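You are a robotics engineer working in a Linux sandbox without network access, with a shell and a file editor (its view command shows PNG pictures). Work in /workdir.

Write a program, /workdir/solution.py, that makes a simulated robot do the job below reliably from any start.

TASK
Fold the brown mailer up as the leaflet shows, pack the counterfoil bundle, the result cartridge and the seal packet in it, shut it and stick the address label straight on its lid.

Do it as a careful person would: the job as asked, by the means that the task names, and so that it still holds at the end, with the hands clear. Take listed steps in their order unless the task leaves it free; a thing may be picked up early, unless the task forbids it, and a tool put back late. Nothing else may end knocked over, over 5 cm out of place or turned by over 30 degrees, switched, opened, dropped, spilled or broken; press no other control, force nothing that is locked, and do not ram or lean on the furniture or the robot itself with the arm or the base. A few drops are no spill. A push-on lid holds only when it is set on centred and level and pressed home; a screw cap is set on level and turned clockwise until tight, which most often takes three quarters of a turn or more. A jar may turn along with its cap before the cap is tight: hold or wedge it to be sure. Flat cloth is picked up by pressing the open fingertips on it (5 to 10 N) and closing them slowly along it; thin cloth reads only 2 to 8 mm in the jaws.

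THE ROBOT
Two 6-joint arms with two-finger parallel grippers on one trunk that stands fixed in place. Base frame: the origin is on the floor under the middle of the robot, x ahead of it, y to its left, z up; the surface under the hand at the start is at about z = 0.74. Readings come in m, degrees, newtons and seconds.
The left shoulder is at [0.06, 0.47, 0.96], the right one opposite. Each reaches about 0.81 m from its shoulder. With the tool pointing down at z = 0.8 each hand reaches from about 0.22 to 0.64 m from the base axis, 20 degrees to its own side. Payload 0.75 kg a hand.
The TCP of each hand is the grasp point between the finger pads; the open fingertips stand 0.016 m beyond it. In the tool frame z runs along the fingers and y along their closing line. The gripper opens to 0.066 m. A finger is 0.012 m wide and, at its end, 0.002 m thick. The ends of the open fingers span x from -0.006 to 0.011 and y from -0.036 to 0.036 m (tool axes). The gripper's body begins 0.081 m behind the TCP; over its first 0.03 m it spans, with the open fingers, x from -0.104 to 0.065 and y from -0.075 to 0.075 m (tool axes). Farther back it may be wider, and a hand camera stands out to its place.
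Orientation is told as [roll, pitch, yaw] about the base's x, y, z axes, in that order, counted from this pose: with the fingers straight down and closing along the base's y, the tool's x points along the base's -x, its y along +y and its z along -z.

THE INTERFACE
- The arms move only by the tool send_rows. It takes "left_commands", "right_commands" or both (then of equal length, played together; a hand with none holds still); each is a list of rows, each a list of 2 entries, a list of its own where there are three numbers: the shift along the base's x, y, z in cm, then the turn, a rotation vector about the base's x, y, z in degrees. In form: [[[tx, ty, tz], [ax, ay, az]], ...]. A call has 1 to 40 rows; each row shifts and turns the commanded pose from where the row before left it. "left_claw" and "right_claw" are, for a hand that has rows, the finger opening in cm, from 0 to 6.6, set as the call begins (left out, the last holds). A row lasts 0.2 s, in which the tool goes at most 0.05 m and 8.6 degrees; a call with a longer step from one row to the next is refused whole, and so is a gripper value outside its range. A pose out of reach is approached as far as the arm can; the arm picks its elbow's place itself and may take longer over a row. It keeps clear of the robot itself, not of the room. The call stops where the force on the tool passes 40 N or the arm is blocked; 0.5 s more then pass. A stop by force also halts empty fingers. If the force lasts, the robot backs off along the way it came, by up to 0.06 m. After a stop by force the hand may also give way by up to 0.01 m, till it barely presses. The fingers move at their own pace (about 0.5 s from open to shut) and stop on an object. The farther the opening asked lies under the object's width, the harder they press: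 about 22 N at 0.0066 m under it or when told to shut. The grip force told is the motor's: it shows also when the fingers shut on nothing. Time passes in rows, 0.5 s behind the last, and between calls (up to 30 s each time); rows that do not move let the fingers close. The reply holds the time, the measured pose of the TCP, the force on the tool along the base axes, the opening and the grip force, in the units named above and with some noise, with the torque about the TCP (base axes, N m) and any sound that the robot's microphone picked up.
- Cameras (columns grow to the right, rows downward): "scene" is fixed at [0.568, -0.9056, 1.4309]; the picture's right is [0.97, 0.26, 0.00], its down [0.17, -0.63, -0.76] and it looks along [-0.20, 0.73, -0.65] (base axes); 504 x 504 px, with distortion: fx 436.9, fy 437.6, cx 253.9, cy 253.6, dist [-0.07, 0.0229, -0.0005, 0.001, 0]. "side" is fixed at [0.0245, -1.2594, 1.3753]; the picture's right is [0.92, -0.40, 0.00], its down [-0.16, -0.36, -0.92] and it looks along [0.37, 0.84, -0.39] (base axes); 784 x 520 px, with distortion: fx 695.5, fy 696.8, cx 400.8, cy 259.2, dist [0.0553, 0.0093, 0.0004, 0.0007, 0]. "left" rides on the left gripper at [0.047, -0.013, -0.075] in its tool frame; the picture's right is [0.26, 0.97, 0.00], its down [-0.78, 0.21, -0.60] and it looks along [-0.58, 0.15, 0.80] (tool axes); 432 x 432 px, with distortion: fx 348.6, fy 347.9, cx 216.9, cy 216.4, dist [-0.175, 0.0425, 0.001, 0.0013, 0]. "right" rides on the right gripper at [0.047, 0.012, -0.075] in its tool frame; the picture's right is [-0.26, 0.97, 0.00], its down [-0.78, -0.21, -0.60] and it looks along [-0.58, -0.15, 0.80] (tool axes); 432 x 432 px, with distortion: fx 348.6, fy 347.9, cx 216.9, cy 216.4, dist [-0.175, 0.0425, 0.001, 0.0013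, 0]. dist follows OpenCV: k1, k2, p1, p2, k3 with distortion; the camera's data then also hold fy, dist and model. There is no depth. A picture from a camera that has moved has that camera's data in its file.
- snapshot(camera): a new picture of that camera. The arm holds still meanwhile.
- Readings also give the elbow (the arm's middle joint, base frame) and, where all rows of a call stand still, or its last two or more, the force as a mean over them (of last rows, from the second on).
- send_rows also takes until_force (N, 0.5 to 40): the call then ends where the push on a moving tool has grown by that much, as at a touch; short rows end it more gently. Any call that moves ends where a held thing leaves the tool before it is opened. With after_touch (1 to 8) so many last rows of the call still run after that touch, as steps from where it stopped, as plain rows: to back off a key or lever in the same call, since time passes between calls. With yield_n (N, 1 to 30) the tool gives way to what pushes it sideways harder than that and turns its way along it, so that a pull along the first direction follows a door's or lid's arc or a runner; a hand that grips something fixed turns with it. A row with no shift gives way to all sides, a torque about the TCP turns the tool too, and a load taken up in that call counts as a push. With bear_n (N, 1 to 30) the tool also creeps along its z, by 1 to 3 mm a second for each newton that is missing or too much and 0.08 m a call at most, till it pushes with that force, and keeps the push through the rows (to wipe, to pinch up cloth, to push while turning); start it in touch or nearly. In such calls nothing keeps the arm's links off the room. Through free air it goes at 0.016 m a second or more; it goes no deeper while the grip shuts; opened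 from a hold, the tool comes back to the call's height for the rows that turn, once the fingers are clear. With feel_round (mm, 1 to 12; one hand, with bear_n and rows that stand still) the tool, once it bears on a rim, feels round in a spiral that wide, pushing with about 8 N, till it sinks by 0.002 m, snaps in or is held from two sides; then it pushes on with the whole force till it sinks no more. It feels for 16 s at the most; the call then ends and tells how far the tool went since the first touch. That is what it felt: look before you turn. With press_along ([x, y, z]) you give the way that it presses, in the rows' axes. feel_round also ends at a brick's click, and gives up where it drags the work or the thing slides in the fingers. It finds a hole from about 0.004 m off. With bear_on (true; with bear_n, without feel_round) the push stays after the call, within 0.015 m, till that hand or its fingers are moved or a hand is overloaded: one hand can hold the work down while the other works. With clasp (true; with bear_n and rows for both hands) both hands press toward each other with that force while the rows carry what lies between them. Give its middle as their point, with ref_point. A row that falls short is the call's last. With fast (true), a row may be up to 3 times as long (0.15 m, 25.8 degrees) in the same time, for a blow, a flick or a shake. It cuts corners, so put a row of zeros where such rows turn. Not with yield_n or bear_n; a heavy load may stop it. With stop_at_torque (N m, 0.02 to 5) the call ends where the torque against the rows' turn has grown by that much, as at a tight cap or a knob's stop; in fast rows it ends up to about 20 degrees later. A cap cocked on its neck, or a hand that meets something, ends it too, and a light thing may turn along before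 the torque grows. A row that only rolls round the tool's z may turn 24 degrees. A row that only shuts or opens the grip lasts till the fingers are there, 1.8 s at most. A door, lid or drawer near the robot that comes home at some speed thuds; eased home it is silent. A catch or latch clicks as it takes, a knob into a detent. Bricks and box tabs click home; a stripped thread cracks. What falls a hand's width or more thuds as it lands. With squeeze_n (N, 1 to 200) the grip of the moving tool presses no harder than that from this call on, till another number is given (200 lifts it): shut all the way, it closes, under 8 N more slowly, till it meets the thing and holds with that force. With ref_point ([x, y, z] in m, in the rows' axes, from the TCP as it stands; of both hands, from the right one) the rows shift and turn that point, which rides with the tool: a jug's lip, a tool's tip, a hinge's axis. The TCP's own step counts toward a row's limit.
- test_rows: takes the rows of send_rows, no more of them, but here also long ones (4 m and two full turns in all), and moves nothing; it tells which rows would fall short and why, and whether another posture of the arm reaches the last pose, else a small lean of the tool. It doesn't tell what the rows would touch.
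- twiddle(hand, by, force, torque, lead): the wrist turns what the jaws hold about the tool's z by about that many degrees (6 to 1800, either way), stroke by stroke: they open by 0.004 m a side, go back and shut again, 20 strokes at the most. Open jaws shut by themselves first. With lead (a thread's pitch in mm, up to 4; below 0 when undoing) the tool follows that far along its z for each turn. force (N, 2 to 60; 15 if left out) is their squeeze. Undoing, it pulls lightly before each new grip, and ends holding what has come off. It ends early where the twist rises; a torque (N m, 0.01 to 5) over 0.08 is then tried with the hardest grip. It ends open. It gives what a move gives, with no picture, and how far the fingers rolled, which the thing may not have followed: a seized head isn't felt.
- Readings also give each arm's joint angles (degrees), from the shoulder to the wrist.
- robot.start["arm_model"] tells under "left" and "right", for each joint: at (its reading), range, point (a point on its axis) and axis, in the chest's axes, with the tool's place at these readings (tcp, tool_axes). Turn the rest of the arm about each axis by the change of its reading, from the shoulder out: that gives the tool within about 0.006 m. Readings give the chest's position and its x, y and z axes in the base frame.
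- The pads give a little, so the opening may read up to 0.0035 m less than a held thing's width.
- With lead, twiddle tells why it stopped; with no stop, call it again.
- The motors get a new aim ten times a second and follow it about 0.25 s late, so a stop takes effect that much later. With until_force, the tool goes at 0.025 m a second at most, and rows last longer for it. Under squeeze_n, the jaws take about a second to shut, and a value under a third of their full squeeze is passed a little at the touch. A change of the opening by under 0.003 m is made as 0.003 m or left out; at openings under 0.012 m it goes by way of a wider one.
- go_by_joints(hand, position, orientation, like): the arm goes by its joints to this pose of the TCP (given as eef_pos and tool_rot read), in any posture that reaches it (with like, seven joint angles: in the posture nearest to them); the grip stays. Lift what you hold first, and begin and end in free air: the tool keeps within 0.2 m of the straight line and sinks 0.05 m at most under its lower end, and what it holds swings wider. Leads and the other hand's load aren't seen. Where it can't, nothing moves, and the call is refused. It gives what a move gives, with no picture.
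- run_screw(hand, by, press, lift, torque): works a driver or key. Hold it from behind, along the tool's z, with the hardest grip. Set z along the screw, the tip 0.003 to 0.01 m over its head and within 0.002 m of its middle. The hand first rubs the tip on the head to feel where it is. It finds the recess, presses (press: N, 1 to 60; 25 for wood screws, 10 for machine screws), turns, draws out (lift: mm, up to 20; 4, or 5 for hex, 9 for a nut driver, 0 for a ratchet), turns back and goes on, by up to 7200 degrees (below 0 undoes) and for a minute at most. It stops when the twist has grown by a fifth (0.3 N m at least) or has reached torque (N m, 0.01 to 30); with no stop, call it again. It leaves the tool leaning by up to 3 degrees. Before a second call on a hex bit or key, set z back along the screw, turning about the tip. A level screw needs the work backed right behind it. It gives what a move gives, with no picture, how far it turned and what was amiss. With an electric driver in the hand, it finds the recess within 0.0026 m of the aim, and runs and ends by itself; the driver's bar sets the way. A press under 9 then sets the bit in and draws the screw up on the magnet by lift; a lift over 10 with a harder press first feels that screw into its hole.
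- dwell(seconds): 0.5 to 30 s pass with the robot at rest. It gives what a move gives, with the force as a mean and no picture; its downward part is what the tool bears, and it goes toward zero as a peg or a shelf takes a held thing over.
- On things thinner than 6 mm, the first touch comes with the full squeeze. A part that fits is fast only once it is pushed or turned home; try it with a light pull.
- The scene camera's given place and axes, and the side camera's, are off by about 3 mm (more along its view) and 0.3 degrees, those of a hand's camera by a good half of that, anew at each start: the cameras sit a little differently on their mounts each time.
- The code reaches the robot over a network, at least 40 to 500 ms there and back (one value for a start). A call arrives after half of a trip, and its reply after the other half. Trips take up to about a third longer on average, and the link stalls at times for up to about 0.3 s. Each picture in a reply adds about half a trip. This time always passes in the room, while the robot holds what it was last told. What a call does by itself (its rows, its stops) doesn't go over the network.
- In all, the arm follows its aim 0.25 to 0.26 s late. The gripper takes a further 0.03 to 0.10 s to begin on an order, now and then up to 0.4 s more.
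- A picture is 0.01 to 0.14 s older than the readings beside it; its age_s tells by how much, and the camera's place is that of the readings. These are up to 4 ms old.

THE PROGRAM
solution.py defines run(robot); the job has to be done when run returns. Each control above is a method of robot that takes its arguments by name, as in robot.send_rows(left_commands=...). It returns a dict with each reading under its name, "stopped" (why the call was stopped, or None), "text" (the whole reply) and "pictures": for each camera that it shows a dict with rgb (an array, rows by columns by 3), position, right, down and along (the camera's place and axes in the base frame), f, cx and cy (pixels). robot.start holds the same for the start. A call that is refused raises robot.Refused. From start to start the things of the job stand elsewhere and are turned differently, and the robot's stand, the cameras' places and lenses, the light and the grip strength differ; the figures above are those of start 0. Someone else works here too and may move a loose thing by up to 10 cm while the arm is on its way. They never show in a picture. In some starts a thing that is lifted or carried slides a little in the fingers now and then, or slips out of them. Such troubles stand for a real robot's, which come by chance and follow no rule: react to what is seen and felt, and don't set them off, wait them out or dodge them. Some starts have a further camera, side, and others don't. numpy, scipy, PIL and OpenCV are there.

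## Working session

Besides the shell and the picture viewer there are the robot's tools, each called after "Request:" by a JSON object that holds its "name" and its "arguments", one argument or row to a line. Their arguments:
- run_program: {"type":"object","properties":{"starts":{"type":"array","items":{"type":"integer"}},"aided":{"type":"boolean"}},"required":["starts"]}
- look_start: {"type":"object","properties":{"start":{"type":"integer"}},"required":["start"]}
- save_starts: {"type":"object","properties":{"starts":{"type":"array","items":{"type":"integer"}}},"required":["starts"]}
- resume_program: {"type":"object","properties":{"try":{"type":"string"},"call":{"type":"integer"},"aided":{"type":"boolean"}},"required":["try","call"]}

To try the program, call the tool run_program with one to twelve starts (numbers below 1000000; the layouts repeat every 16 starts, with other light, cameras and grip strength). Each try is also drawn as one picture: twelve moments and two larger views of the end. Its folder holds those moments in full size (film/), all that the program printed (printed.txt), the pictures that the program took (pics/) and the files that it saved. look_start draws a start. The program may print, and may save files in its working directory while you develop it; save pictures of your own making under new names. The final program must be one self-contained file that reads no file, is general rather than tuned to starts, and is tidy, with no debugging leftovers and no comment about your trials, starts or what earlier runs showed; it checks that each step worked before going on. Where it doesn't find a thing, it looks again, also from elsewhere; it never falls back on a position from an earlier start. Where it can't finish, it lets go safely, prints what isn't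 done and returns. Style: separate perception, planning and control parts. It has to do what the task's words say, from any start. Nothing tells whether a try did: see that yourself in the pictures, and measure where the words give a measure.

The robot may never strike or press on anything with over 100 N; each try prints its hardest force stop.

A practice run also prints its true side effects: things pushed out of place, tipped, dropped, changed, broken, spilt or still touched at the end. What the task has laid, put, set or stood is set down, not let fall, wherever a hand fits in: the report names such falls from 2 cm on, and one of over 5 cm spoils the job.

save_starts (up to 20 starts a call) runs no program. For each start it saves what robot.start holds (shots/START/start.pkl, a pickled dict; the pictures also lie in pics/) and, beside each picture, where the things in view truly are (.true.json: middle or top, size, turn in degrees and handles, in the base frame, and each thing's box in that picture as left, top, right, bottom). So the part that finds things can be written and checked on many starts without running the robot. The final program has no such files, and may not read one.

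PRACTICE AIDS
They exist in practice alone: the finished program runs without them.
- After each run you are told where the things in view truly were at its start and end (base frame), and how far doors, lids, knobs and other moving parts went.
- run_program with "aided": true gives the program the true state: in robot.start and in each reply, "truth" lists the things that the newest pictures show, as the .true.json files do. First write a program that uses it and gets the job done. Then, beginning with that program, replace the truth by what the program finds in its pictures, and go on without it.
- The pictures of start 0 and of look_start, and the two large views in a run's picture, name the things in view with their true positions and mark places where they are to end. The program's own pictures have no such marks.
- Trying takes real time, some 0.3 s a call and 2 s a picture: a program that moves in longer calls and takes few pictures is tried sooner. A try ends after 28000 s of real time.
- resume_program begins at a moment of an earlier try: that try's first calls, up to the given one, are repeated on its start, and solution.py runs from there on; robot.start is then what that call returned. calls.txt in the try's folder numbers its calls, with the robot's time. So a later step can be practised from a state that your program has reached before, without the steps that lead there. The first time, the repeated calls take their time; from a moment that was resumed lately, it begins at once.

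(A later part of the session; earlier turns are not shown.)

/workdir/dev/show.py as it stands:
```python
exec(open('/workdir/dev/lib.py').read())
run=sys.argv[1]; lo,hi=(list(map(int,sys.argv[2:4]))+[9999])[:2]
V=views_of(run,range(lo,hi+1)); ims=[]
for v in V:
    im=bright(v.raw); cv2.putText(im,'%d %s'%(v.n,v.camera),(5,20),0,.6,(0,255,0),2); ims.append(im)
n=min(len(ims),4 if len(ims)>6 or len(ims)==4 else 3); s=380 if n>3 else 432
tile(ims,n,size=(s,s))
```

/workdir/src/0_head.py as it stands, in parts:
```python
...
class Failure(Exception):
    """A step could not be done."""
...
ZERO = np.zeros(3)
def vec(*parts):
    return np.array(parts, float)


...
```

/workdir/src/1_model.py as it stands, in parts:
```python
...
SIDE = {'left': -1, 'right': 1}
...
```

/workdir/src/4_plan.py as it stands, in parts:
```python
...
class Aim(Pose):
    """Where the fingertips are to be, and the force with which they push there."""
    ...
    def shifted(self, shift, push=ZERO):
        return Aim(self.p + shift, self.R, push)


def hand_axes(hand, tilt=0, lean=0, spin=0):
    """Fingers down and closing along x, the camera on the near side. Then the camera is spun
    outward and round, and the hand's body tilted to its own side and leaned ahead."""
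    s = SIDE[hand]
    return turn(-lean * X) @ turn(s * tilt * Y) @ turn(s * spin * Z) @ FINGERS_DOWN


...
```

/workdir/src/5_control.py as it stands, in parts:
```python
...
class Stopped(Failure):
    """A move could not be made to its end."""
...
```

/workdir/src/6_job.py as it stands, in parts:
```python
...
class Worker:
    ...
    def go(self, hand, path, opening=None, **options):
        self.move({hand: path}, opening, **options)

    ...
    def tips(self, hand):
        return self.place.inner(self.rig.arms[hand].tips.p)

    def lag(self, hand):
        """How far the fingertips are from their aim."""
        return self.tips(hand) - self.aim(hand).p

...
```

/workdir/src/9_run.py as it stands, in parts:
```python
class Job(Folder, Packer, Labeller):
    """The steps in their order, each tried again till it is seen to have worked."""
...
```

```bash
cd /workdir; grep -n bear_on_wall src/*.py; for r in 094_start119 089_start113 089_start111 086_start42; do echo "--- $r"; W=110 ./st $r shut address | grep -v drag_gr; done
```

```text
src/6_job.py:650:    def bear_on_wall(self, hand):
src/6_job.py:675:        self.bear_on_wall(OTHER[hand])
--- 094_start119
== shut at call 470
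473  SEE ag0.81 err -0.7,-0.4,-0.1 bw~90 l~0 llw~100 rlw~101
477  SEE ag0.81 err -0.7,0.2,-0.1 fw~89
479 bear_on_wal |L -81,-3,74 e4,-1,2 F0,-2,14 w56 | tilt=2 cb=-2,3,31,-89,1 rc=-29,0,13,88,2 sp=27,1,15,-90,3
481  SEE ag0.82 err -6.8,-0.6,-0.1 bw~88 l~2
482 tuck_in |R 0,51,220 e0,-2,-2 F7,-8,-2 w52 | cb=-1,3,29,-89,1 rc=-28,2,12,88,1
483 tuck_in |R 1,44,153 e2,1,0 F1,0,7 w52 | l=3 tf=115 tilt=0 sp=28,2,11,-90,0
484 tuck_in |R 1,29,152 e2,0,0 F-8,8,3 w35 | l=6 tf=113 bw=89 rc=-29,0,11,88,0
485 tuck_in |R 3,9,142 e4,3,4 F-4,4,4 w36 | llw=103 l=17 tf=115 bw=91 rc=-28,2,11,88,0
486 tuck_in |R -1,-11,121 e0,-2,2 F-2,1,5 w36 | llw=111 l=37
487 tuck_in |R -2,-19,107 e-1,-4,4 F-2,0,6 w38 | llw=121 l=48
488 tuck_in |R -2,-23,93 e-2,-4,1 F1,-3,10 w39 | llw=142 l=60
489 tuck_in |R -2,-23,87 e-2,2,7 F-1,2,11 w45 | llw=150 l=62 tf=113
490 tuck_in |R -3,-24,87 e-2,2,7 F0,0,0 w58 | llw=132 l=56 tf=109
491 tuck_in |R 0,-53,139 e1,-2,-1 F0,0,-4 w58 | llw=108 l=33 tf=67
492 tuck_in |L -165,-2,112 e-2,1,0 F1,4,-5 w56 | llw=100 box=-4,386,-2
495  SEE ag0.90 err -1.1,0.5,0.5 bw~90 l~32 tf~68
498  SEE ag0.79 err -1.0,1.1,0.2 
502  SEE ag0.80 err -0.8,1.0,0.1 
506  SEE ag0.85 err -1.7,1.7,0.3 
508 tuck_in |R 6,-14,109 e2,-6,-7 F0,-2,4 w52 | l=47 tf=110
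509 tuck_in |R 5,-19,105 e2,-3,-4 F1,-1,2 w39 | l=49 tf=115
   !! ['stopped in row 3 (right hand): the held thing left the tool; the commanded pose is now the measured on
511 tuck_in |R 3,-21,96 e0,-6,-7 F1,-3,6 w39 | l=58
512 tuck_in |R 3,-24,86 e0,-6,-7 F1,-1,6 w39 | l=67
513 tuck_in |R 2,-28,78 e-1,-2,-2 F0,-2,9 w46 | l=71 tf=106
514 tuck_in |R 1,-28,78 e-2,-3,-2 F0,1,2 w59 | l=66
519  SEE ag0.84 err -1.0,0.7,-0.5 bw~92 l~64 tf~101
521 press_lid |R 2,-28,65 e4,-1,-3 F3,-3,21 w49 | l=92 tf=88
525  SEE ag0.72 err -1.0,1.1,-0.5 l~73 tf~95
== address at call 525
--- 089_start113
== shut at call 430
433  SEE ag0.80 err -1.1,-1.5,1.0 llw~100 rlw~100
437  SEE ag0.81 err -0.9,-0.8,0.9 
441  SEE ag0.84 err -1.2,-0.5,0.8 
443 tuck_in |R 4,40,151 e1,-3,-3 F3,-2,9 w52 | l=6 tf=115
444 tuck_in |R 6,22,153 e0,-2,1 F-7,8,3 w35 | l=10 tf=107 bw=91 box=-6,392,5 cb=0,2,28,91,2
445 tuck_in |R 6,-2,138 e2,-1,1 F-7,7,2 w35 | l=25
446 tuck_in |R 6,-16,121 e2,0,2 F-3,3,4 w37 | l=39
447 tuck_in |R 4,-25,105 e1,-3,2 F-3,2,3 w38 | llw=108 l=52
448 tuck_in |R 3,-25,100 e0,1,8 F4,-3,19 w40 | fw=91 l=56 tf=105 bw=89
449 tuck_in |R 2,-27,95 e0,6,15 F8,-7,27 w48 | bw=91
450 tuck_in |R 4,-37,74 e1,-5,-6 F-2,-1,3 w56 | llw=100 l=73 tf=85
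451 tuck_in |R 4,-59,138 e3,-2,-2 F-3,1,-4 w59 | l=38 tf=60
455  SEE ag0.86 err -0.6,0.1,0.9 bw~91 l~37 tf~61
458  SEE ag0.83 err -0.6,-1.0,0.5 fw~91
462  SEE ag0.84 err -0.6,-1.1,0.6 
466  SEE ag0.84 err -1.3,-1.1,0.6 bw~90
468 tuck_in |R 5,-23,98 e1,-7,-8 F2,-3,6 w52 | l=56 tf=102
469 tuck_in |R 5,-25,94 e1,-3,-6 F0,0,3 w40 | l=59 tf=110
   !! ['stopped in row 3 (right hand): the held thing left the tool; the commanded pose is now the measured on
471 tuck_in |R 4,-27,86 e1,-5,-6 F1,-2,6 w40 | l=67 tf=108 bw=89 rc=-27,-1,11,-92,0 sp=28,1,11,-91,0
472 tuck_in |R 3,-30,76 e0,-1,-4 F-2,0,6 w46 | l=73 tf=103
478  SEE ag0.85 err -1.4,-0.6,0.8 fw~90 l~71 tf~98
480 press_lid |R 2,-29,65 e4,-1,-3 F1,-1,20 w49 | bw=91 fw=89 l=92 tf=88
484  SEE ag0.80 err -0.9,-0.0,-0.1 bw~93 l~84 tf~88
== address at call 484
--- 089_start111
== shut at call 406
409  SEE ag0.81 err 0.3,-2.2,-0.5 bw~88 l~2 llw~100 rlw~101
413  SEE ag0.82 err 0.2,-0.5,-0.6 fw~89
417  SEE ag0.82 err 0.6,-0.5,-0.6 bw~90 l~1
419 tuck_in |R 7,38,152 e1,-4,-2 F4,-3,12 w53 | l=8 tf=115
420 tuck_in |R 9,20,149 e1,-1,-3 F-6,8,3 w35 | l=10 box=-3,385,3 cb=-2,3,28,91,2
421 tuck_in |R 9,0,137 e3,3,0 F-5,7,3 w36 | llw=102 l=24 tf=113
422 tuck_in |R 8,-16,118 e4,1,-1 F-4,4,3 w36 | llw=110 l=42
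423 tuck_in |R 6,-24,102 e2,0,-1 F2,-1,8 w38 | llw=126 l=54
424 tuck_in |R 5,-25,93 e2,2,0 F3,-1,12 w40 | llw=148 l=62 tf=111
425 tuck_in |R 4,-26,87 e2,8,7 F3,-1,17 w48 | llw=153 tf=108
426 tuck_in |R 5,-28,83 e2,6,3 F2,2,12 w59 | tf=105
427 tuck_in |R 3,-57,136 e1,-1,-4 F0,1,-3 w58 | llw=104 l=34 tf=66 box=-2,382,1
428 tuck_in |L -165,6,109 e-1,0,-3 F2,4,-3 w56 | llw=100
431  SEE ag0.88 err -0.7,-1.0,-0.5 l~34
434  SEE ag0.83 err -0.4,-0.5,-0.6 
438  SEE ag0.84 err -0.1,-0.1,-0.7 
442  SEE ag0.87 err -1.0,0.2,-0.7 
444 tuck_in |R 6,-20,101 e2,-8,-11 F1,-4,4 w52 | l=54 tf=108
445 tuck_in |R 6,-21,99 e3,-2,-6 F-6,5,0 w42 | tf=115
446 tuck_in |R 7,-21,96 e2,-6,-7 F6,-6,6 w39 | l=60
447 tuck_in |R 6,-23,85 e2,-4,-7 F1,-2,5 w43 | l=66
448 tuck_in |R 7,-25,78 e2,1,-2 F2,-1,14 w46 | l=70 tf=113
449 tuck_in |R 7,-22,81 e2,4,1 F0,2,12 w56 | l=67 tf=110
450 tuck_in |R 6,-53,135 e3,-1,-5 F-5,4,-3 w58 | fw=88 l=61 tf=106
454  SEE ag0.86 err 0.3,0.0,-0.5 fw~88 bw~93 l~59 tf~102
456 press_lid |R 5,-27,67 e6,1,-1 F8,-5,22 w48 | l=92 tf=88
457 press_lid |R 0,-30,136 e-1,-2,-2 F-2,1,-4 w50 | box=12,383,9
460  SEE ag0.82 err 0.2,-0.2,-0.6 fw~89 l~84 tf~91
== address at call 460
--- 086_start42
== shut at call 419
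422  SEE ag0.83 err -1.4,-0.4,0.2 l~0 llw~100 rlw~101
426  SEE ag0.80 err -1.6,-0.1,0.2 
430  SEE ag0.84 err -2.0,0.9,0.1 bw~90
432 tuck_in |R 6,46,155 e3,1,0 F2,1,10 w52 | l=4 tf=115
433 tuck_in |R 8,23,154 e-1,-1,1 F-7,8,4 w36 | l=11 tf=106 box=-7,401,6 cb=2,3,28,89,2
434 tuck_in |R 8,-3,137 e3,0,-1 F-5,6,2 w36 | llw=106 l=26
435 tuck_in |R 7,-17,122 e3,1,3 F-3,4,4 w36 | llw=112 l=39
436 tuck_in |R 6,-26,105 e2,-1,2 F-4,3,3 w39 | llw=126 l=52
437 tuck_in |R 5,-25,101 e2,3,8 F6,-4,18 w40 | llw=128 l=56
438 tuck_in |R 3,-27,95 e0,8,15 F8,-5,26 w48 | llw=130
439 tuck_in |R 4,-31,85 e1,4,5 F-1,1,11 w57 | llw=146 l=62 tf=98
440 tuck_in |R 3,-59,138 e2,-1,-2 F-3,1,-4 w59 | llw=107 l=34 tf=62 box=-6,399,4
441 tuck_in |L -165,0,109 e-1,-2,-3 F1,5,-4 w56 | llw=101
444  SEE ag0.87 err -0.9,0.8,-0.0 l~33
447  SEE ag0.82 err -0.6,-0.6,-0.1 fw~92 l~35
451  SEE ag0.83 err -0.5,-0.5,-0.2 bw~89
461  SEE ag0.84 err -1.1,-0.8,-0.1 fw~90 bw~87
465  SEE ag0.84 err -2.1,0.3,-0.2 l~34
467 tuck_in |R 6,-17,110 e3,-8,-7 F-1,-2,3 w52 | l=49 rlw=103 tf=104
468 tuck_in |R 6,-19,107 e3,-3,-3 F-6,5,0 w40 | tf=112
469 tuck_in |R 4,-22,99 e2,-6,-4 F-1,0,3 w38 | l=57 tf=114
   !! ['stopped in row 2 (right hand): the held thing left the tool; the commanded pose is now the measured on
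471 tuck_in |R 2,-26,87 e0,-6,-6 F1,-1,6 w41 | l=66 tf=109
472 tuck_in |R 3,-27,77 e0,0,-3 F0,1,8 w45 | l=71
473 tuck_in |R 3,-25,80 e0,2,0 F1,0,13 w57 | fw=88 tf=105
474 tuck_in |R 3,-52,135 e1,0,-5 F-1,1,-4 w58 | l=65
478  SEE ag0.84 err -1.3,0.5,-0.0 fw~88 bw~92 l~63 tf~108
480 press_lid |R 3,-26,65 e5,1,-3 F7,-3,19 w49 | l=92 tf=88
484  SEE ag0.84 err -1.4,1.4,0.1 l~84 tf~90
== address at call 484
```

```bash
cd /workdir; ./ed 6 <<'E'
        """Holds the box down by the top of a side wall, clear of the lid."""
        s = SIDE[hand]
        spot = Aim((84 * s, -2, 72), hand_axes(hand, 62, 0, 90))
        self.go(hand, [spot.shifted(vec(60 * s, 0, 25)), spot.shifted(8 * Z)], 56)
        self.go(hand, spot.shifted(ZERO, -10 * Z), step=3)
=====
        """Holds the box down by the top of a side wall, clear of the wing that passes it."""
        out = SIDE[hand] * X
        spot = Aim(84.5 * out + (0, -2, 72), hand_axes(hand, 68, 0, 90))
        for _ in range(4):
            self.go(hand, [spot.shifted(60 * out + 25 * Z), spot.shifted(8 * Z)], 56)
            self.go(hand, spot.shifted(ZERO, -13 * Z), step=3)
            off, slid_off = self.tips(hand) @ out - 84.5, self.lag(hand)[2] < -4.5
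            if abs(off) < 1.8 and not slid_off:
                return
            spot = spot.shifted(-np.clip(.7 * off, -2, 2) * out)
        if slid_off:
            raise Stopped('the hand slides off the side wall')
#####
        for pose in ((1.33 * lid + 3, 112), (22, 112), (38, 115), (50, 118), (58, 117), (68, 106)):
=====
        for pose in ((max(10, 1.33 * lid + 3), 112), (22, 112), (38, 115), (50, 118), (58, 117),
                     (68, 106)):
E
cat dev/x5.py | head -20; sed -n 1,200p dev/x4.py | grep -n "def practice" -A45; ./res 094_start124 shut
```

```text
def fold_back(job): raise Failure('enough')
Job.fold_back=fold_back
== shut at call 424
```

```bash
cd /workdir; cat build; ls dev; cat > dev/x5.py <<'E'
def address(job): raise Failure('enough')
Job.address=address
E
./res 094_start124 shut "x4 x5"
```

```text
#!/bin/bash
cd /workdir; if [ -z "$1" ]; then cat src/*.py > solution.py; else cat src/*.py dev/harness.py $(for a in "$@"; do echo dev/$a.py; done) > solution.py; fi; python3 -m py_compile solution.py
base.py
box.py
cl.py
coll.py
ctl.py
e1.py
e10.py
e11.py
e12.py
e13.py
e14.py
e15.py
e16.py
e17.py
e18.py
e19.py
e2.py
e3.py
e4.py
e5.py
e6.py
e7.py
e8.py
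e9.py
flatfit.py
grip.py
harness.py
kin.py
knee.py
layouts.py
lib.py
mock.py
old_6_job_b6.txt
show.py
steps.py
view.py
wrap.py
x1.py
x10.py
x11.py
x12.py
x13.py
x14.py
x15.py
x2.py
x3.py
x4.py
x5.py
x6.py
x7.py
x8.py
x9.py
== shut at call 424
```

Request:
{"name": "resume_program", "arguments": {
  "try": "094_start124",
  "call": 424,
  "aided": true
}}

```text
start 124: the program ran to its end; ended at 882 s after 32 calls; force stops 0; side effects: none; picture: runs/095_start124/film.png
truly, at the start (base frame, m): brown mailer middle [0.345, -0.046, 0.741], turned -53.0 degrees; counterfoil bundle middle [0.44, 0.389, 0.748], turned -6.0 degrees; brown mailer inside top [0.349, -0.043, 0.743], turned -53.0 degrees; result cartridge middle [0.27, 0.313, 0.748], turned 54.0 degrees; seal packet middle [0.56, 0.235, 0.748], turned 133.0 degrees; address label middle [0.505, -0.373, 0.815], turned -70.0 degrees; brown mailer front wall middle [0.279, -0.096, 0.741], turned to 0.0 degrees (shut 90.0, open 0.0); brown mailer right front ear middle [0.344, -0.181, 0.741], turned to -0.0 degrees (shut 90.0, open 0.0); brown mailer right outer wall middle [0.418, -0.142, 0.741], turned to -0.0 degrees (shut 90.0, open 0.0); brown mailer back wall middle [0.413, 0.005, 0.741], turned to -0.0 degrees (shut 90.0, open 0.0); brown mailer right wall top middle [0.44, -0.171, 0.741], turned to -0.0 degrees (shut 90.0, open 0.0); brown mailer right back ear middle [0.476, -0.082, 0.741], turned to 0.0 degrees (shut 90.0, open 0.0); brown mailer left front ear middle [0.215, -0.009, 0.741], turned to -0.0 degrees (shut 90.0, open 0.0); brown mailer left outer wall middle [0.272, 0.051, 0.741], turned to -0.0 degrees (shut 90.0, open 0.0); brown mailer right inner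 wall middle [0.461, -0.199, 0.741], turned to -0.0 degrees (shut 90.0, open 0.0); brown mailer left back ear middle [0.346, 0.09, 0.741], turned to 0.0 degrees (shut 90.0, open 0.0)
truly, at the end (base frame, m): brown mailer middle [0.385, 0.005, 0.741], turned -90.0 degrees; counterfoil bundle middle [0.392, 0.007, 0.768], turned -180.0 degrees; brown mailer inside top [0.389, 0.005, 0.743], turned -90.0 degrees; result cartridge middle [0.388, 0.038, 0.751], turned 179.0 degrees; seal packet middle [0.388, -0.021, 0.751], turned 179.0 degrees; address label middle [0.505, -0.373, 0.815], turned -70.0 degrees; brown mailer right wall top middle [0.385, -0.08, 0.806], turned to 93.4 degrees (shut 90.0, open 0.0); brown mailer left wall top middle [0.385, 0.09, 0.806], turned to 94.0 degrees (shut 90.0, open 0.0); brown mailer right outer wall middle [0.385, -0.083, 0.774], turned to 89.6 degrees (shut 90.0, open 0.0); brown mailer left outer wall middle [0.385, 0.094, 0.774], turned to 89.6 degrees (shut 90.0, open 0.0); brown mailer right front ear middle [0.355, -0.08, 0.773], turned to 89.5 degrees (shut 90.0, open 0.0); brown mailer left front ear middle [0.356, 0.09, 0.773], turned to 89.5 degrees (shut 90.0, open 0.0); brown mailer right inner wall middle [0.385, -0.076, 0.774], turned to 85.9 degrees (shut 90.0, open 0.0); brown mailer left inner wall middle [0.385, 0.086, 0.774], turned to 85.4 degrees (shut 90.0, open 0.0); brown mailer left back ear middle [0.413, 0.09, 0.772], turned to 89.5 degrees (shut 90.0, open 0.0); brown mailer right back ear middle [0.413, -0.08, 0.772], turned to 89.5 degrees (shut 90.0, open 0.0)
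truly, parts that move: brown mailer front wall turns from 90 (shut) to 0 (open) degrees: 0 at the start, 0 to 151.2 on the way, 89.2 at the end; brown mailer right front ear turns from 90 (shut) to 0 (open) degrees: -0 at the start, -45.3 to 172 on the way, 89.5 at the end; brown mailer right outer wall turns from 90 (shut) to 0 (open) degrees: -0 at the start, -0 to 90.4 on the way, 89.6 at the end; brown mailer back wall turns from 90 (shut) to 0 (open) degrees: -0 at the start, -0 to 91.2 on the way, 91.2 at the end; brown mailer right wall top turns from 90 (shut) to 0 (open) degrees: -0 at the start, -0.2 to 99.1 on the way, 93.4 at the end; brown mailer right back ear turns from 90 (shut) to 0 (open) degrees: 0 at the start, 0 to 172 on the way, 89.5 at the end; brown mailer left front ear turns from 90 (shut) to 0 (open) degrees: -0 at the start, -45.3 to 172 on the way, 89.5 at the end; brown mailer left outer wall turns from 90 (shut) to 0 (open) degrees: -0 at the start, -0 to 90.4 on the way, 89.6 at the end
```

```bash
cd /workdir; W=120 ./st 095_start124 shut; ./res 089_start113 shut "x4 x5"
```

```text
== shut at call 424
427  SEE ag0.83 err 1.2,0.8,-0.8 fw~90 bw~89 tf~61 lfe~89 lbe~93 llw~100 low~90 lwt~94 liw~86 rfe~89 rbe~92 rlw~101 row~
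431  SEE ag0.81 err 1.3,2.1,-0.8 
432 bear_on_wal |L -85,1,76 e-2,0,-4 F-1,-3,2 w56 | bw=90 lbe=90 tf=60
435  SEE ag0.82 err 1.4,2.3,-1.0 
437 tuck_in |R 9,45,152 e2,-2,-2 F0,1,14 w53 | bw=88 l=8 tf=115
438 tuck_in |R 7,20,148 e0,-2,0 F-6,5,3 w36 | bw=91 l=11
439 tuck_in |R 8,6,138 e1,-1,1 F-6,4,4 w36 | l=20
440 tuck_in |R 6,-11,121 e0,-3,2 F-5,2,4 w37 | l=37
441 tuck_in |R 5,-20,105 e-1,-5,2 F-3,-1,6 w37 | l=50
442 tuck_in |R 5,-26,86 e-1,-8,-6 F0,-2,6 w39 | l=66 tf=112
443 tuck_in |R 5,-29,77 e-1,-4,-3 F-2,-1,9 w46 | l=72 tf=104
444 tuck_in |R 6,-29,74 e0,-4,-6 F-2,1,3 w58 | l=70
449  SEE ag0.84 err 1.1,1.6,-0.6 bw~92 l~70 tf~98
451 press_lid |R 6,-26,66 e5,0,-2 F14,-7,20 w49 | l=92 tf=88
455  SEE ag0.79 err 0.9,2.2,-0.4 l~84 tf~88
== address at call 455
EXC Failure('enough') [('f', 2474), ('address', 2492)]
== shut at call 430
```

Request:
{"name": "resume_program", "arguments": {
  "try": "089_start113",
  "call": 430,
  "aided": true
}}

```text
start 113: the program ran to its end; ended at 915 s after 36 calls; force stops 0; side effects: none; picture: runs/096_start113/film.png
truly, at the start (base frame, m): brown mailer middle [0.339, -0.114, 0.741], turned -98.0 degrees; counterfoil bundle middle [0.519, 0.206, 0.748], turned 155.0 degrees; brown mailer inside top [0.343, -0.115, 0.743], turned -98.0 degrees; result cartridge middle [0.379, 0.19, 0.748], turned -8.0 degrees; seal packet middle [0.498, 0.073, 0.748], turned 111.0 degrees; address label middle [0.29, -0.432, 0.815], turned -108.0 degrees; brown mailer right back ear middle [0.405, -0.232, 0.741], turned to 0.0 degrees (shut 90.0, open 0.0); brown mailer right lid wing middle [0.489, -0.238, 0.741], turned to 0.0 degrees (shut 90.0, open 0.0); brown mailer left inner wall middle [0.366,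 0.076, 0.741], turned to -0.0 degrees (shut 90.0, open 0.0); brown mailer left wall top middle [0.361, 0.041, 0.741], turned to -0.0 degrees (shut 90.0, open 0.0); brown mailer left outer wall middle [0.356, 0.006, 0.741], turned to -0.0 degrees (shut 90.0, open 0.0); brown mailer right wall top middle [0.316, -0.269, 0.741], turned to -0.0 degrees (shut 90.0, open 0.0); brown mailer right outer wall middle [0.322, -0.234, 0.741], turned to -0.0 degrees (shut 90.0, open 0.0); brown mailer right inner wall middle [0.311, -0.304, 0.741], turned to -0.0 degrees (shut 90.0, open 0.0); brown mailer left front ear middle [0.273, 0.004, 0.741], turned to -0.0 degrees (shut 90.0, open 0.0); brown mailer back wall middle [0.422, -0.126, 0.741], turned to -0.0 degrees (shut 90.0, open 0.0)
truly, at the end (base frame, m): brown mailer middle [0.386, 0.003, 0.741], turned -88.0 degrees; counterfoil bundle middle [0.389, 0.004, 0.768], turned 4.0 degrees; brown mailer inside top [0.39, 0.004, 0.743], turned -88.0 degrees; result cartridge middle [0.385, 0.031, 0.751], turned -179.0 degrees; seal packet middle [0.39, -0.024, 0.751], turned -178.0 degrees; address label middle [0.29, -0.432, 0.815], turned -108.0 degrees; brown mailer left wall top middle [0.383, 0.088, 0.806], turned to 93.9 degrees (shut 90.0, open 0.0); brown mailer right wall top middle [0.389, -0.082, 0.806], turned to 92.5 degrees (shut 90.0, open 0.0); brown mailer left outer wall middle [0.382, 0.092, 0.774], turned to 89.6 degrees (shut 90.0, open 0.0); brown mailer right outer wall middle [0.39, -0.085, 0.774], turned to 89.6 degrees (shut 90.0, open 0.0); brown mailer right front ear middle [0.36, -0.083, 0.773], turned to 89.5 degrees (shut 90.0, open 0.0); brown mailer left front ear middle [0.353, 0.087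, 0.773], turned to 89.5 degrees (shut 90.0, open 0.0); brown mailer left inner wall middle [0.383, 0.085, 0.774], turned to 85.4 degrees (shut 90.0, open 0.0); brown mailer right inner wall middle [0.389, -0.078, 0.775], turned to 86.8 degrees (shut 90.0, open 0.0); label feeder middle [0.333, -0.446, 0.777], turned -108.0 degrees; brown mailer left back ear middle [0.411, 0.09, 0.772], turned to 89.5 degrees (shut 90.0, open 0.0)
truly, parts that move: brown mailer right back ear turns from 90 (shut) to 0 (open) degrees: 0 at the start, 0 to 172 on the way, 89.5 at the end; brown mailer right lid wing turns from 90 (shut) to 0 (open) degrees: 0 at the start, 0 to 172 on the way, 103.2 at the end; brown mailer left inner wall turns from 90 (shut) to 0 (open) degrees: -0 at the start, -1 to 110.8 on the way, 85.4 at the end; brown mailer left wall top turns from 90 (shut) to 0 (open) degrees: -0 at the start, -0.1 to 99.5 on the way, 93.9 at the end; brown mailer left outer wall turns from 90 (shut) to 0 (open) degrees: -0 at the start, -0 to 90.4 on the way, 89.6 at the end; brown mailer right wall top turns from 90 (shut) to 0 (open) degrees: -0 at the start, -0.2 to 99.5 on the way, 92.5 at the end; brown mailer right outer wall turns from 90 (shut) to 0 (open) degrees: -0 at the start, -0 to 90.4 on the way, 89.6 at the end; brown mailer right inner wall turns from 90 (shut) to 0 (open) degrees: -0 at the start, -0 to 111.2 on the way, 86.8 at the end
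```

```bash
cd /workdir; W=120 ./st 096_start113 shut; grep ^shift runs/094_start125/log.txt | cut -c1-600; W=150 ./st 094_start125 set_out
```

```text
== shut at call 430
433  SEE ag0.79 err -1.1,-1.7,1.0 fw~90 bw~89 tf~58 lfe~89 lbe~93 llw~100 low~90 lwt~94 liw~86 rfe~89 rbe~93 rlw~100 row
437  SEE ag0.81 err -0.9,-0.3,0.9 
438 bear_on_wal |L -85,-4,80 e0,-1,0 F-2,-3,3 w56 | bw=90 lbe=90 tf=55
445  SEE ag0.82 err -0.4,-0.0,0.8 fw~89
447 tuck_in |R 6,40,151 e2,-2,-3 F3,-2,8 w52 | l=5 tf=115
448 tuck_in |R 5,19,148 e1,0,1 F-6,6,5 w35 | l=11 tf=113
449 tuck_in |R 5,6,140 e2,1,2 F-6,6,4 w36 | l=19
450 tuck_in |R 5,-12,123 e1,-1,4 F-4,3,4 w36 | l=36
451 tuck_in |R 4,-20,106 e0,-4,3 F-4,2,4 w37 | l=49
452 tuck_in |R 3,-27,90 e-1,-7,-3 F-1,-1,7 w41 | l=62 tf=109
453 tuck_in |R 3,-30,77 e0,-3,-3 F-3,2,5 w46 | l=70 tf=104
454 tuck_in |R 3,-30,78 e0,-3,-2 F2,-1,1 w58 | l=66
459  SEE ag0.85 err -1.5,0.6,0.5 bw~92 l~64 tf~102
460 press_lid |R 0,-18,111 e2,-3,0 F7,-5,-2 w50 | riw=87
461 press_lid |R 3,-28,65 e5,-1,-3 F10,-5,18 w49 | l=92 tf=88
465  SEE ag0.81 err -1.4,0.1,0.6 l~85 tf~90
== address at call 465
EXC Failure('enough') [('f', 2474), ('address', 2492)]
shift [ 0.2 -5.5  0. ] [16] blank 24,415,133 things ['-381,276,41', '-277,561,52', '-366,439,-74'] label 289,514,36 route ['12,407,99', '0,400,66', '0,401,33', '0,402,0', '0,372,0']
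== set_out at call 46
50  SEE ag0.96 err -0.1,-0.3,-0.4 
53 drag_presse |L 101,172,60 e1,3,0 F1,-1,-3 w12 |R -53,-84,60 e-1,0,0 F0,0,-4 w12 | box=20,412,102
57  SEE ag0.95 err -0.3,0.7,0.1 
61  SEE ag0.90 err -0.3,0.3,0.1 
64 drag_presse |L 12,176,60 e1,3,0 F1,0,-5 w12 |R 10,-91,60 e-2,0,0 F1,0,-4 w12 | box=14,414,76
68  SEE ag0.95 err 0.5,-0.6,-0.5 
71 drag_presse |L -96,174,60 e0,3,0 F0,0,-4 w12 |R 30,-95,60 e-1,0,0 F0,0,-5 w12 | box=5,408,69
75  SEE ag0.94 err 0.3,-0.6,0.3 
79  SEE ag0.93 err 0.4,-0.8,0.3 
82 drag_presse |L -59,185,61 e-1,3,1 F1,0,-4 w12 |R 54,-118,60 e-1,-1,0 F0,0,-4 w12 | box=9,421,52
86  SEE ag0.94 err 0.3,-0.5,0.0 
89 drag_presse |L -82,169,60 e-1,1,0 F1,0,-4 w12 |R 45,-127,60 e-1,-1,0 F-1,1,-4 w12 | box=10,439,49
93  SEE ag0.93 err 0.8,-0.2,0.2 
96 drag_presse |L -97,163,61 e-1,1,1 F1,1,-3 w12 |R 36,-131,60 e-1,-1,0 F0,0,-5 w13 | box=14,451,48
100  SEE ag0.93 err 0.5,0.2,-0.3 
107  SEE ag0.94 err 0.3,-0.1,-0.2 
114  SEE ag0.94 err 0.7,-0.1,-0.2 
121  SEE ag0.93 err 0.7,-0.2,-0.2 
EXC Failure('"slide mailer" did not work in 7 tries') [('f', 2466), ('set_out', 2315), ('slide_to', 1499), ('insist', 1352)]
```

```bash
cd /workdir; python3 dev/show.py 094_start125 66 95; sed -n '/== set_out/,$p' runs/094_start125/log.txt | grep drag | cut -c1-150 | head -24
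```

```text
51 drag_presse |L 96,165,15 e0,1,1 F0,-1,2 w12 |R -46,-94,14 e0,1,0 F2,0,2 w12 | 
52 drag_presse |L 96,168,5 e0,4,1 F1,6,21 w12 |R -49,-94,4 e-3,1,0 F-3,1,18 w12 | 
53 drag_presse |L 101,172,60 e1,3,0 F1,-1,-3 w12 |R -53,-84,60 e-1,0,0 F0,0,-4 w12 | box=20,412,102
62 drag_presse |L -2,166,14 e-1,1,0 F0,1,2 w12 |R 43,-95,13 e-2,0,-1 F0,-1,2 w12 | 
63 drag_presse |L -3,168,5 e-2,3,1 F-2,5,20 w13 |R 42,-96,4 e-3,-1,0 F-2,-2,18 w12 | 
64 drag_presse |L 12,176,60 e1,3,0 F1,0,-5 w12 |R 10,-91,60 e-2,0,0 F1,0,-4 w12 | box=14,414,76
69 drag_presse |L -94,166,14 e-1,0,0 F1,0,2 w12 |R 43,-96,14 e-1,0,0 F1,1,2 w12 | 
70 drag_presse |L -96,167,5 e-3,1,1 F-4,3,22 w12 |R 42,-98,4 e-2,-2,0 F-1,-3,20 w12 | 
71 drag_presse |L -96,174,60 e0,3,0 F0,0,-4 w12 |R 30,-95,60 e-1,0,0 F0,0,-5 w12 | box=5,408,69
80 drag_presse |L -96,164,15 e-1,0,1 F0,-1,2 w12 |R 108,-83,14 e-1,-1,0 F1,1,2 w12 | 
81 drag_presse |L -100,164,6 e-4,1,2 F-5,3,21 w12 |R 107,-85,4 e-2,-3,0 F-3,-6,19 w12 | 
82 drag_presse |L -59,185,61 e-1,3,1 F1,0,-4 w12 |R 54,-118,60 e-1,-1,0 F0,0,-4 w12 | box=9,421,52
87 drag_presse |L -96,164,13 e-2,-1,-1 F0,0,1 w12 |R 108,-83,13 e0,-1,-1 F1,2,2 w12 | 
88 drag_presse |L -98,164,5 e-4,-1,1 F-11,0,21 w12 |R 108,-85,4 e-1,-3,0 F0,-2,18 w12 | 
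89 drag_presse |L -82,169,60 e-1,1,0 F1,0,-4 w12 |R 45,-127,60 e-1,-1,0 F-1,1,-4 w12 | box=10,439,49
94 drag_presse |L -96,164,14 e-1,-1,0 F1,0,3 w12 |R 108,-83,14 e-1,-1,0 F-1,1,2 w13 | 
95 drag_presse |L -99,164,5 e-4,0,1 F-6,0,20 w12 |R 108,-85,4 e-1,-3,0 F1,-2,18 w13 | 
96 drag_presse |L -97,163,61 e-1,1,1 F1,1,-3 w12 |R 36,-131,60 e-1,-1,0 F0,0,-5 w13 | box=14,451,48
101 drag_presse |L -95,165,13 e-1,-1,-1 F1,1,2 w12 |R 107,-83,12 e-1,0,-2 F1,1,2 w12 | 
102 drag_presse |L -98,165,5 e-4,-1,1 F-9,-1,19 w12 |R 107,-85,4 e-1,-3,0 F0,-4,18 w12 | 
103 drag_presse |L -96,160,60 e0,-1,0 F2,0,-4 w12 |R 36,-131,60 e-1,-1,0 F0,1,-4 w12 | 
108 drag_presse |L -95,164,14 e-1,-1,0 F1,1,2 w12 |R 106,-85,13 e-2,-2,-1 F0,2,2 w12 | 
109 drag_presse |L -97,164,5 e-3,-1,1 F-5,0,18 w12 |R 106,-87,4 e-2,-4,0 F0,-3,18 w12 | 
110 drag_presse |L -97,160,59 e-1,-1,-1 F1,0,-4 w12 |R 36,-131,60 e-1,-1,0 F0,-1,-4 w12 | 
```

View /workdir/tmp/a.png

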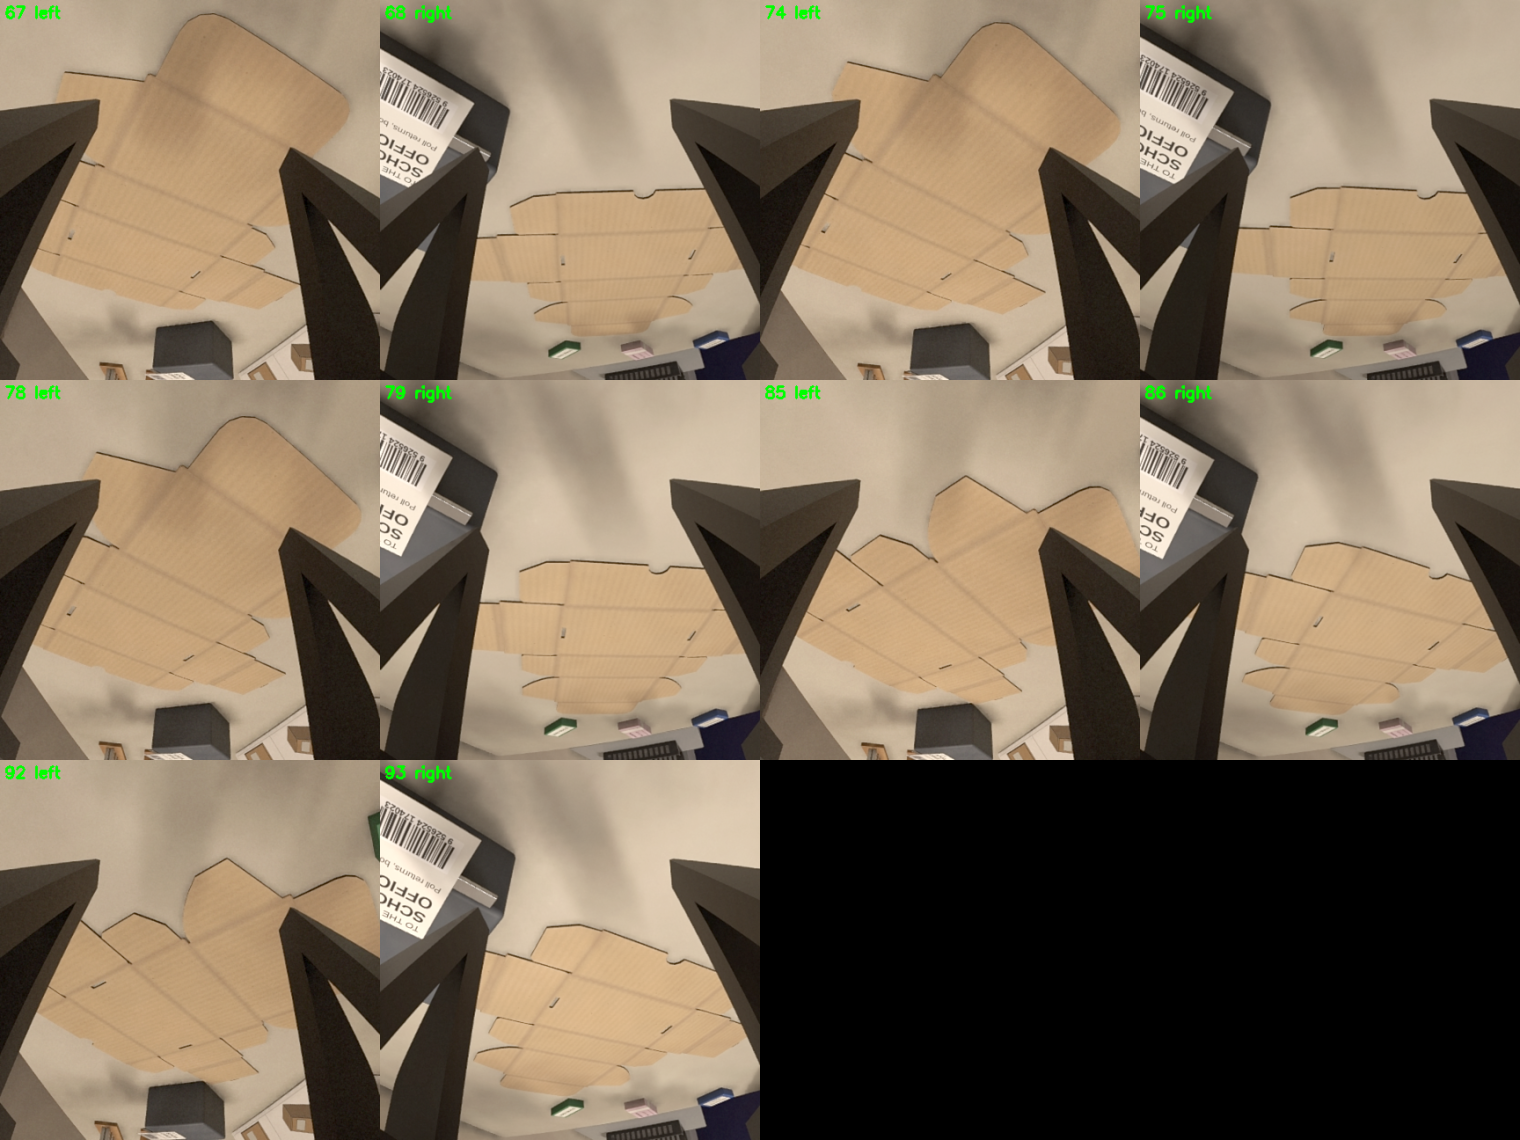

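```bash
cd /workdir; cat src/4b_bench.py
```

```text
# --------------------------------------------------------------------------------------------
# Planning: where on the bench to fold, and where to put things that are in the way
# --------------------------------------------------------------------------------------------

FINGER_ROOM = vec(*mirrored([(80, 285), (145, 200), (145, 115), (172, 105), (175, 62), (235, 58),
                             (258, 20), (258, -35), (235, -58), (175, -62), (170, -110),
                             (90, -145)]))
HAND_ROOM = vec(*mirrored([(75, 277), (135, 190), (140, 110), (225, 95), (228, 20), (320, 12),
                           (320, -32), (265, -75), (135, -115)]))
SCOOP_SPOTS = vec(*mirrored([(143, 74), (236, -10), (60, -51)]))
FRONT_SPOTS = vec(*mirrored([(45, -122)]))
ON_BLANK = at_height(mirrored([(0, 165), (95, 165), (110, 85),
                               (150, 15), (108, -82), (45, -95)]), 0)
ON_LID = at_height(mirrored([(68, 0)]), 63)
WAITING_ROOM = np.mgrid[-120:121:40, -120:121:40, -20:221:40].reshape(3, -1).T  # of an idle hand
SLOTS = {CARTRIDGE: Pose((-22, 2, CARD)), PACKET: Pose((27, 2, CARD)),
         BUNDLE: Pose((0, 2, CARD + CARTRIDGE.size[2]))}
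LABEL_SPOT = Pose((22, 0, 67))
HALF_TURN = Pose.flat(0, 0, 180)


def laid(points, places):
    """The points of a plane shape, laid at each of the places (x, y, yaw)."""
    x, y, yaw = np.moveaxis(np.asarray(places, float)[..., None, :], -1, 0)
    (c, n), (u, v) = cos_sin(yaw), np.asarray(points).T[:2]
    return np.stack([x + c * u - n * v, y + n * u + c * v], -1)


def rim_of(outline):
    return np.vstack([outline, along_edges(outline, 15)[0]])


def depth_in(cells):
    """How far each cell of the map lies inside a region; negative outside it."""
    return MAP_CELL * (distance_transform_edt(cells) - distance_transform_edt(~cells))


def lack(depth, points, margin):
    """The cost of points that lie less deep in a region than they should."""
    return np.maximum(0, margin - sample(depth, (points - MAP[0, 0]) / MAP_CELL).min(-1))**2 / 16


def mailer_rims(angles, place):
    poses = panel_poses(angles, place)
    return np.vstack([poses[name].outer(points[::3]) for name, (points, _) in RIMS.items()])


def hand_clearance(aim, points):
    local = aim.inner(points)[:, None]
    return norm(np.maximum(0,
                           np.maximum(HAND_BLOCKS[:, 0] - local, local - HAND_BLOCKS[:, 1]))).min()


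def best_drag(arm, spots, start, goal):
    """The path on which a hand presses on one of the mailer's spots and drags it toward a goal."""
    twist = np.clip(wrapped(goal.yaw - start.yaw), -50, 50)

    def path(spot, tilt):
        def at(part, height, push=ZERO):
            frame = Pose(start.p + part * (goal.p - start.p), turn((part - .5) * twist * Z))
            return Aim(frame.outer(spot + height * Z), frame.R @ hand_axes(arm.hand, tilt), push)

        return ([at(0, 85), at(0, 14), at(0, 4, -9 * Z)]
                + [at(part, 4, 5 * unit(at(part + .01, 4).p - at(part, 4).p) - 9 * Z)
                   for part in (.02, .25, .5, .75, 1)] + [at(1, 12), at(1, 60)])

    def cost(choice):
        (x, y, _), tilt = choice
        leverage = SIDE[arm.hand] * x - .7 * abs(y - 10)
        return arm.trouble(path(*choice)) + (tilt / 30)**2 - leverage / 25

    spots = spots @ turn((start.yaw + twist / 2) * Z).T
    own_side = SIDE[arm.hand] * spots[:, 0]
    return path(*min(product(spots[own_side >= min(50, own_side.max())], (10, 22, 36, 45)),
                     key=cost))


class BenchPlan:
    """The place at which the front wall is raised, the blank's route to it, and the place for
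    the rest of the work."""

    def __init__(self, bare, label, blank):
        feeder, sheet = (label.outer(at_height(outline, 0)) for outline in (FEEDER, LABEL))
        standing = cells_within(feeder) | (~bare & (np.cumsum(bare, 0) > 0))
        self.on_bench, self.free = depth_in(bare), depth_in(~standing)
        self.off_feeder = depth_in(~cells_within(feeder, sheet))
        self.front_place = self.best_place(vec(0, 402, 0), 105, 386, FRONT_SPOTS, BLANK)
        self.work_place = self.best_place(vec(0, 372, 0), 60, 332, SCOOP_SPOTS, HAND_ROOM)
        way = self.best_way(vec(*blank.p[:2], blank.yaw), self.front_place.p)
        self.route = [Pose.flat(*stop) for stop in way]
        passed = np.linspace(np.vstack([(*blank.p[:2], blank.yaw), way[:-1]]), way,
                             12).reshape(-1, 3)
        self.aside = depth_in(~cells_within(*laid(BLANK, passed), *laid(
            FINGER_ROOM, np.linspace(self.front_place.p, self.work_place.p, 4))))

    def best_place(self, wanted, sideways, nearest, spots, room):
        places = np.mgrid[-sideways:sideways + 1:5, nearest:wanted[1] + 25:4, 0:1].reshape(3, -1).T
        cost = (norm((places - wanted) / (50, 30, 1))**2
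                + lack(self.on_bench, laid(spots, places), 6)
                + lack(self.free, laid(rim_of(BLANK), places), 5)
                + lack(self.off_feeder, laid(rim_of(room), places), 14))
        return Pose.flat(*places[cost.argmin()])

    def best_way(self, start, goal):
        """The stops (x, y, yaw) of a slide on which the blank meets nothing that stands."""
        vias = np.mgrid[-120:121:20, 300:441:20, 0:1.1:.25].reshape(3, -1).T * (1, 1, start[2])
        vias = np.vstack([goal, vias])
        passed = np.vstack([np.linspace(start, vias, 11)[1:], np.linspace(vias, goal, 11)[1:]])
        margin = min(12, *sample(self.free, (laid(rim_of(BLANK), [start, goal]) - MAP[0, 0])
                                 / MAP_CELL).min(1))
        cost = (lack(self.free, laid(rim_of(BLANK), passed), margin).max(0)
                + lack(self.on_bench, laid([(-95, 0), (95, 0)], vias * (1, 1, 0)), 30)
                + (norm(vias - start) + norm(vias - goal)) / 100 + .5 * (vias != goal).any(1))
        ends = [start, vias[cost.argmin()], goal][:3 if cost.argmin() else 2]
        return np.vstack([np.linspace(a, b, 2 + int(abs(b[2] - a[2]) / 48))[1:]
                          for a, b in zip(ends, ends[1:])])

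    def in_the_way(self, thing, pose):
        return lack(self.aside, pose.outer(rim_of(footprint(thing)))[:, :2], 6) > 0

    def parking_spots(self, thing, poses):
        """Spots for a thing beside the work, the best first."""
        spots = np.mgrid[-500:501:10, 230:681:10, 0:180:15].reshape(3, -1).T
        spots = spots[sample(self.aside, (spots[:, :2] - MAP[0, 0]) / MAP_CELL) > 20]
        others = [pose.outer(footprint(other, 8))
                  for other, pose in poses.items() if other != thing]
        rims = laid(rim_of(footprint(thing)), spots)
        cost = (lack(self.aside, rims, 18) + 2 * lack(self.on_bench, rims, 14)
                + lack(self.free, rims, 50) / 20
                + lack(depth_in(~cells_within(*others)), rims, 24)
                + lack(self.off_feeder, rims, 100) / 10
                + norm(spots[:, :2] - poses[thing].p[:2]) / 100
                + abs(wrapped(spots[:, 2] - poses[thing].yaw, 180)) / 200)
        return (Pose.flat(*spots[k]) for k in np.argsort(cost) if cost[k] < 20)


class Carry:
    """How a hand takes a thing from one pose to another; into a box, if its place is given."""

    def __init__(self, hand, tilt, lean, start, goal, box):
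        self.hand, self.start, self.goal, self.box = hand, start, goal, box
        self.catch = Aim((4 + abs(tilt) / 4) * Z, hand_axes(hand, tilt, lean, 180))
        self.grip = Aim(self.catch.p, hand_axes(hand, 0, lean, 180))
        self.put = self.grip.within(goal)

    @classmethod
    def easiest(cls, arms, obstacles, start, goal, box=None):
        """The carry whose one grip serves best at both ends, given each hand's obstacles."""
        leans = (-15, -19) if box else (0, -15, 15, -30, 30)
        starts, goals = [start, start * HALF_TURN], [goal] if box else [goal, goal * HALF_TURN]
        best, least = None, np.inf
        for hand, tilt, lean, *ends in product(SIDE, (0, 8, -8), leans, starts, goals):
            carry, cost = cls(hand, tilt, lean, *ends, box), (lean / 30)**2 + (tilt / 8)**2
            path = [carry.over_start(75), carry.over_start(0)] + carry.path()
            if cost < least and (cost := cost + arms[hand].trouble(path, obstacles[hand])) < least:
                best, least = carry, cost
        return best

    def over_start(self, height):
        """The aim so high over the thing from which the hand's camera sees all of it."""
        return self.catch.shifted(height * vec(0, .25, 1)).within(self.start)

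    def round_the_lid(self, height=32):
        if not self.box:
            return []
        s, (x, y, _) = SIDE[self.hand], self.box.inner(self.start.p)
        behind = Aim(self.box.outer((s * max(s * x, 270), y - 30, height)), self.over_start(0).R)
        return [behind] * int(y > 40) + [Aim(self.box.outer((250 * s, -15, height)), self.put.R)]

    def path(self):
        """The low way from the start to over the goal, or to the side of the box."""
        end = self.box.outer((165 * SIDE[self.hand], -5, 32)) if self.box else self.put.p + 28 * Z
        return [self.over_start(0).shifted(28 * Z)] + self.round_the_lid() + [Aim(end, self.put.R)]
```

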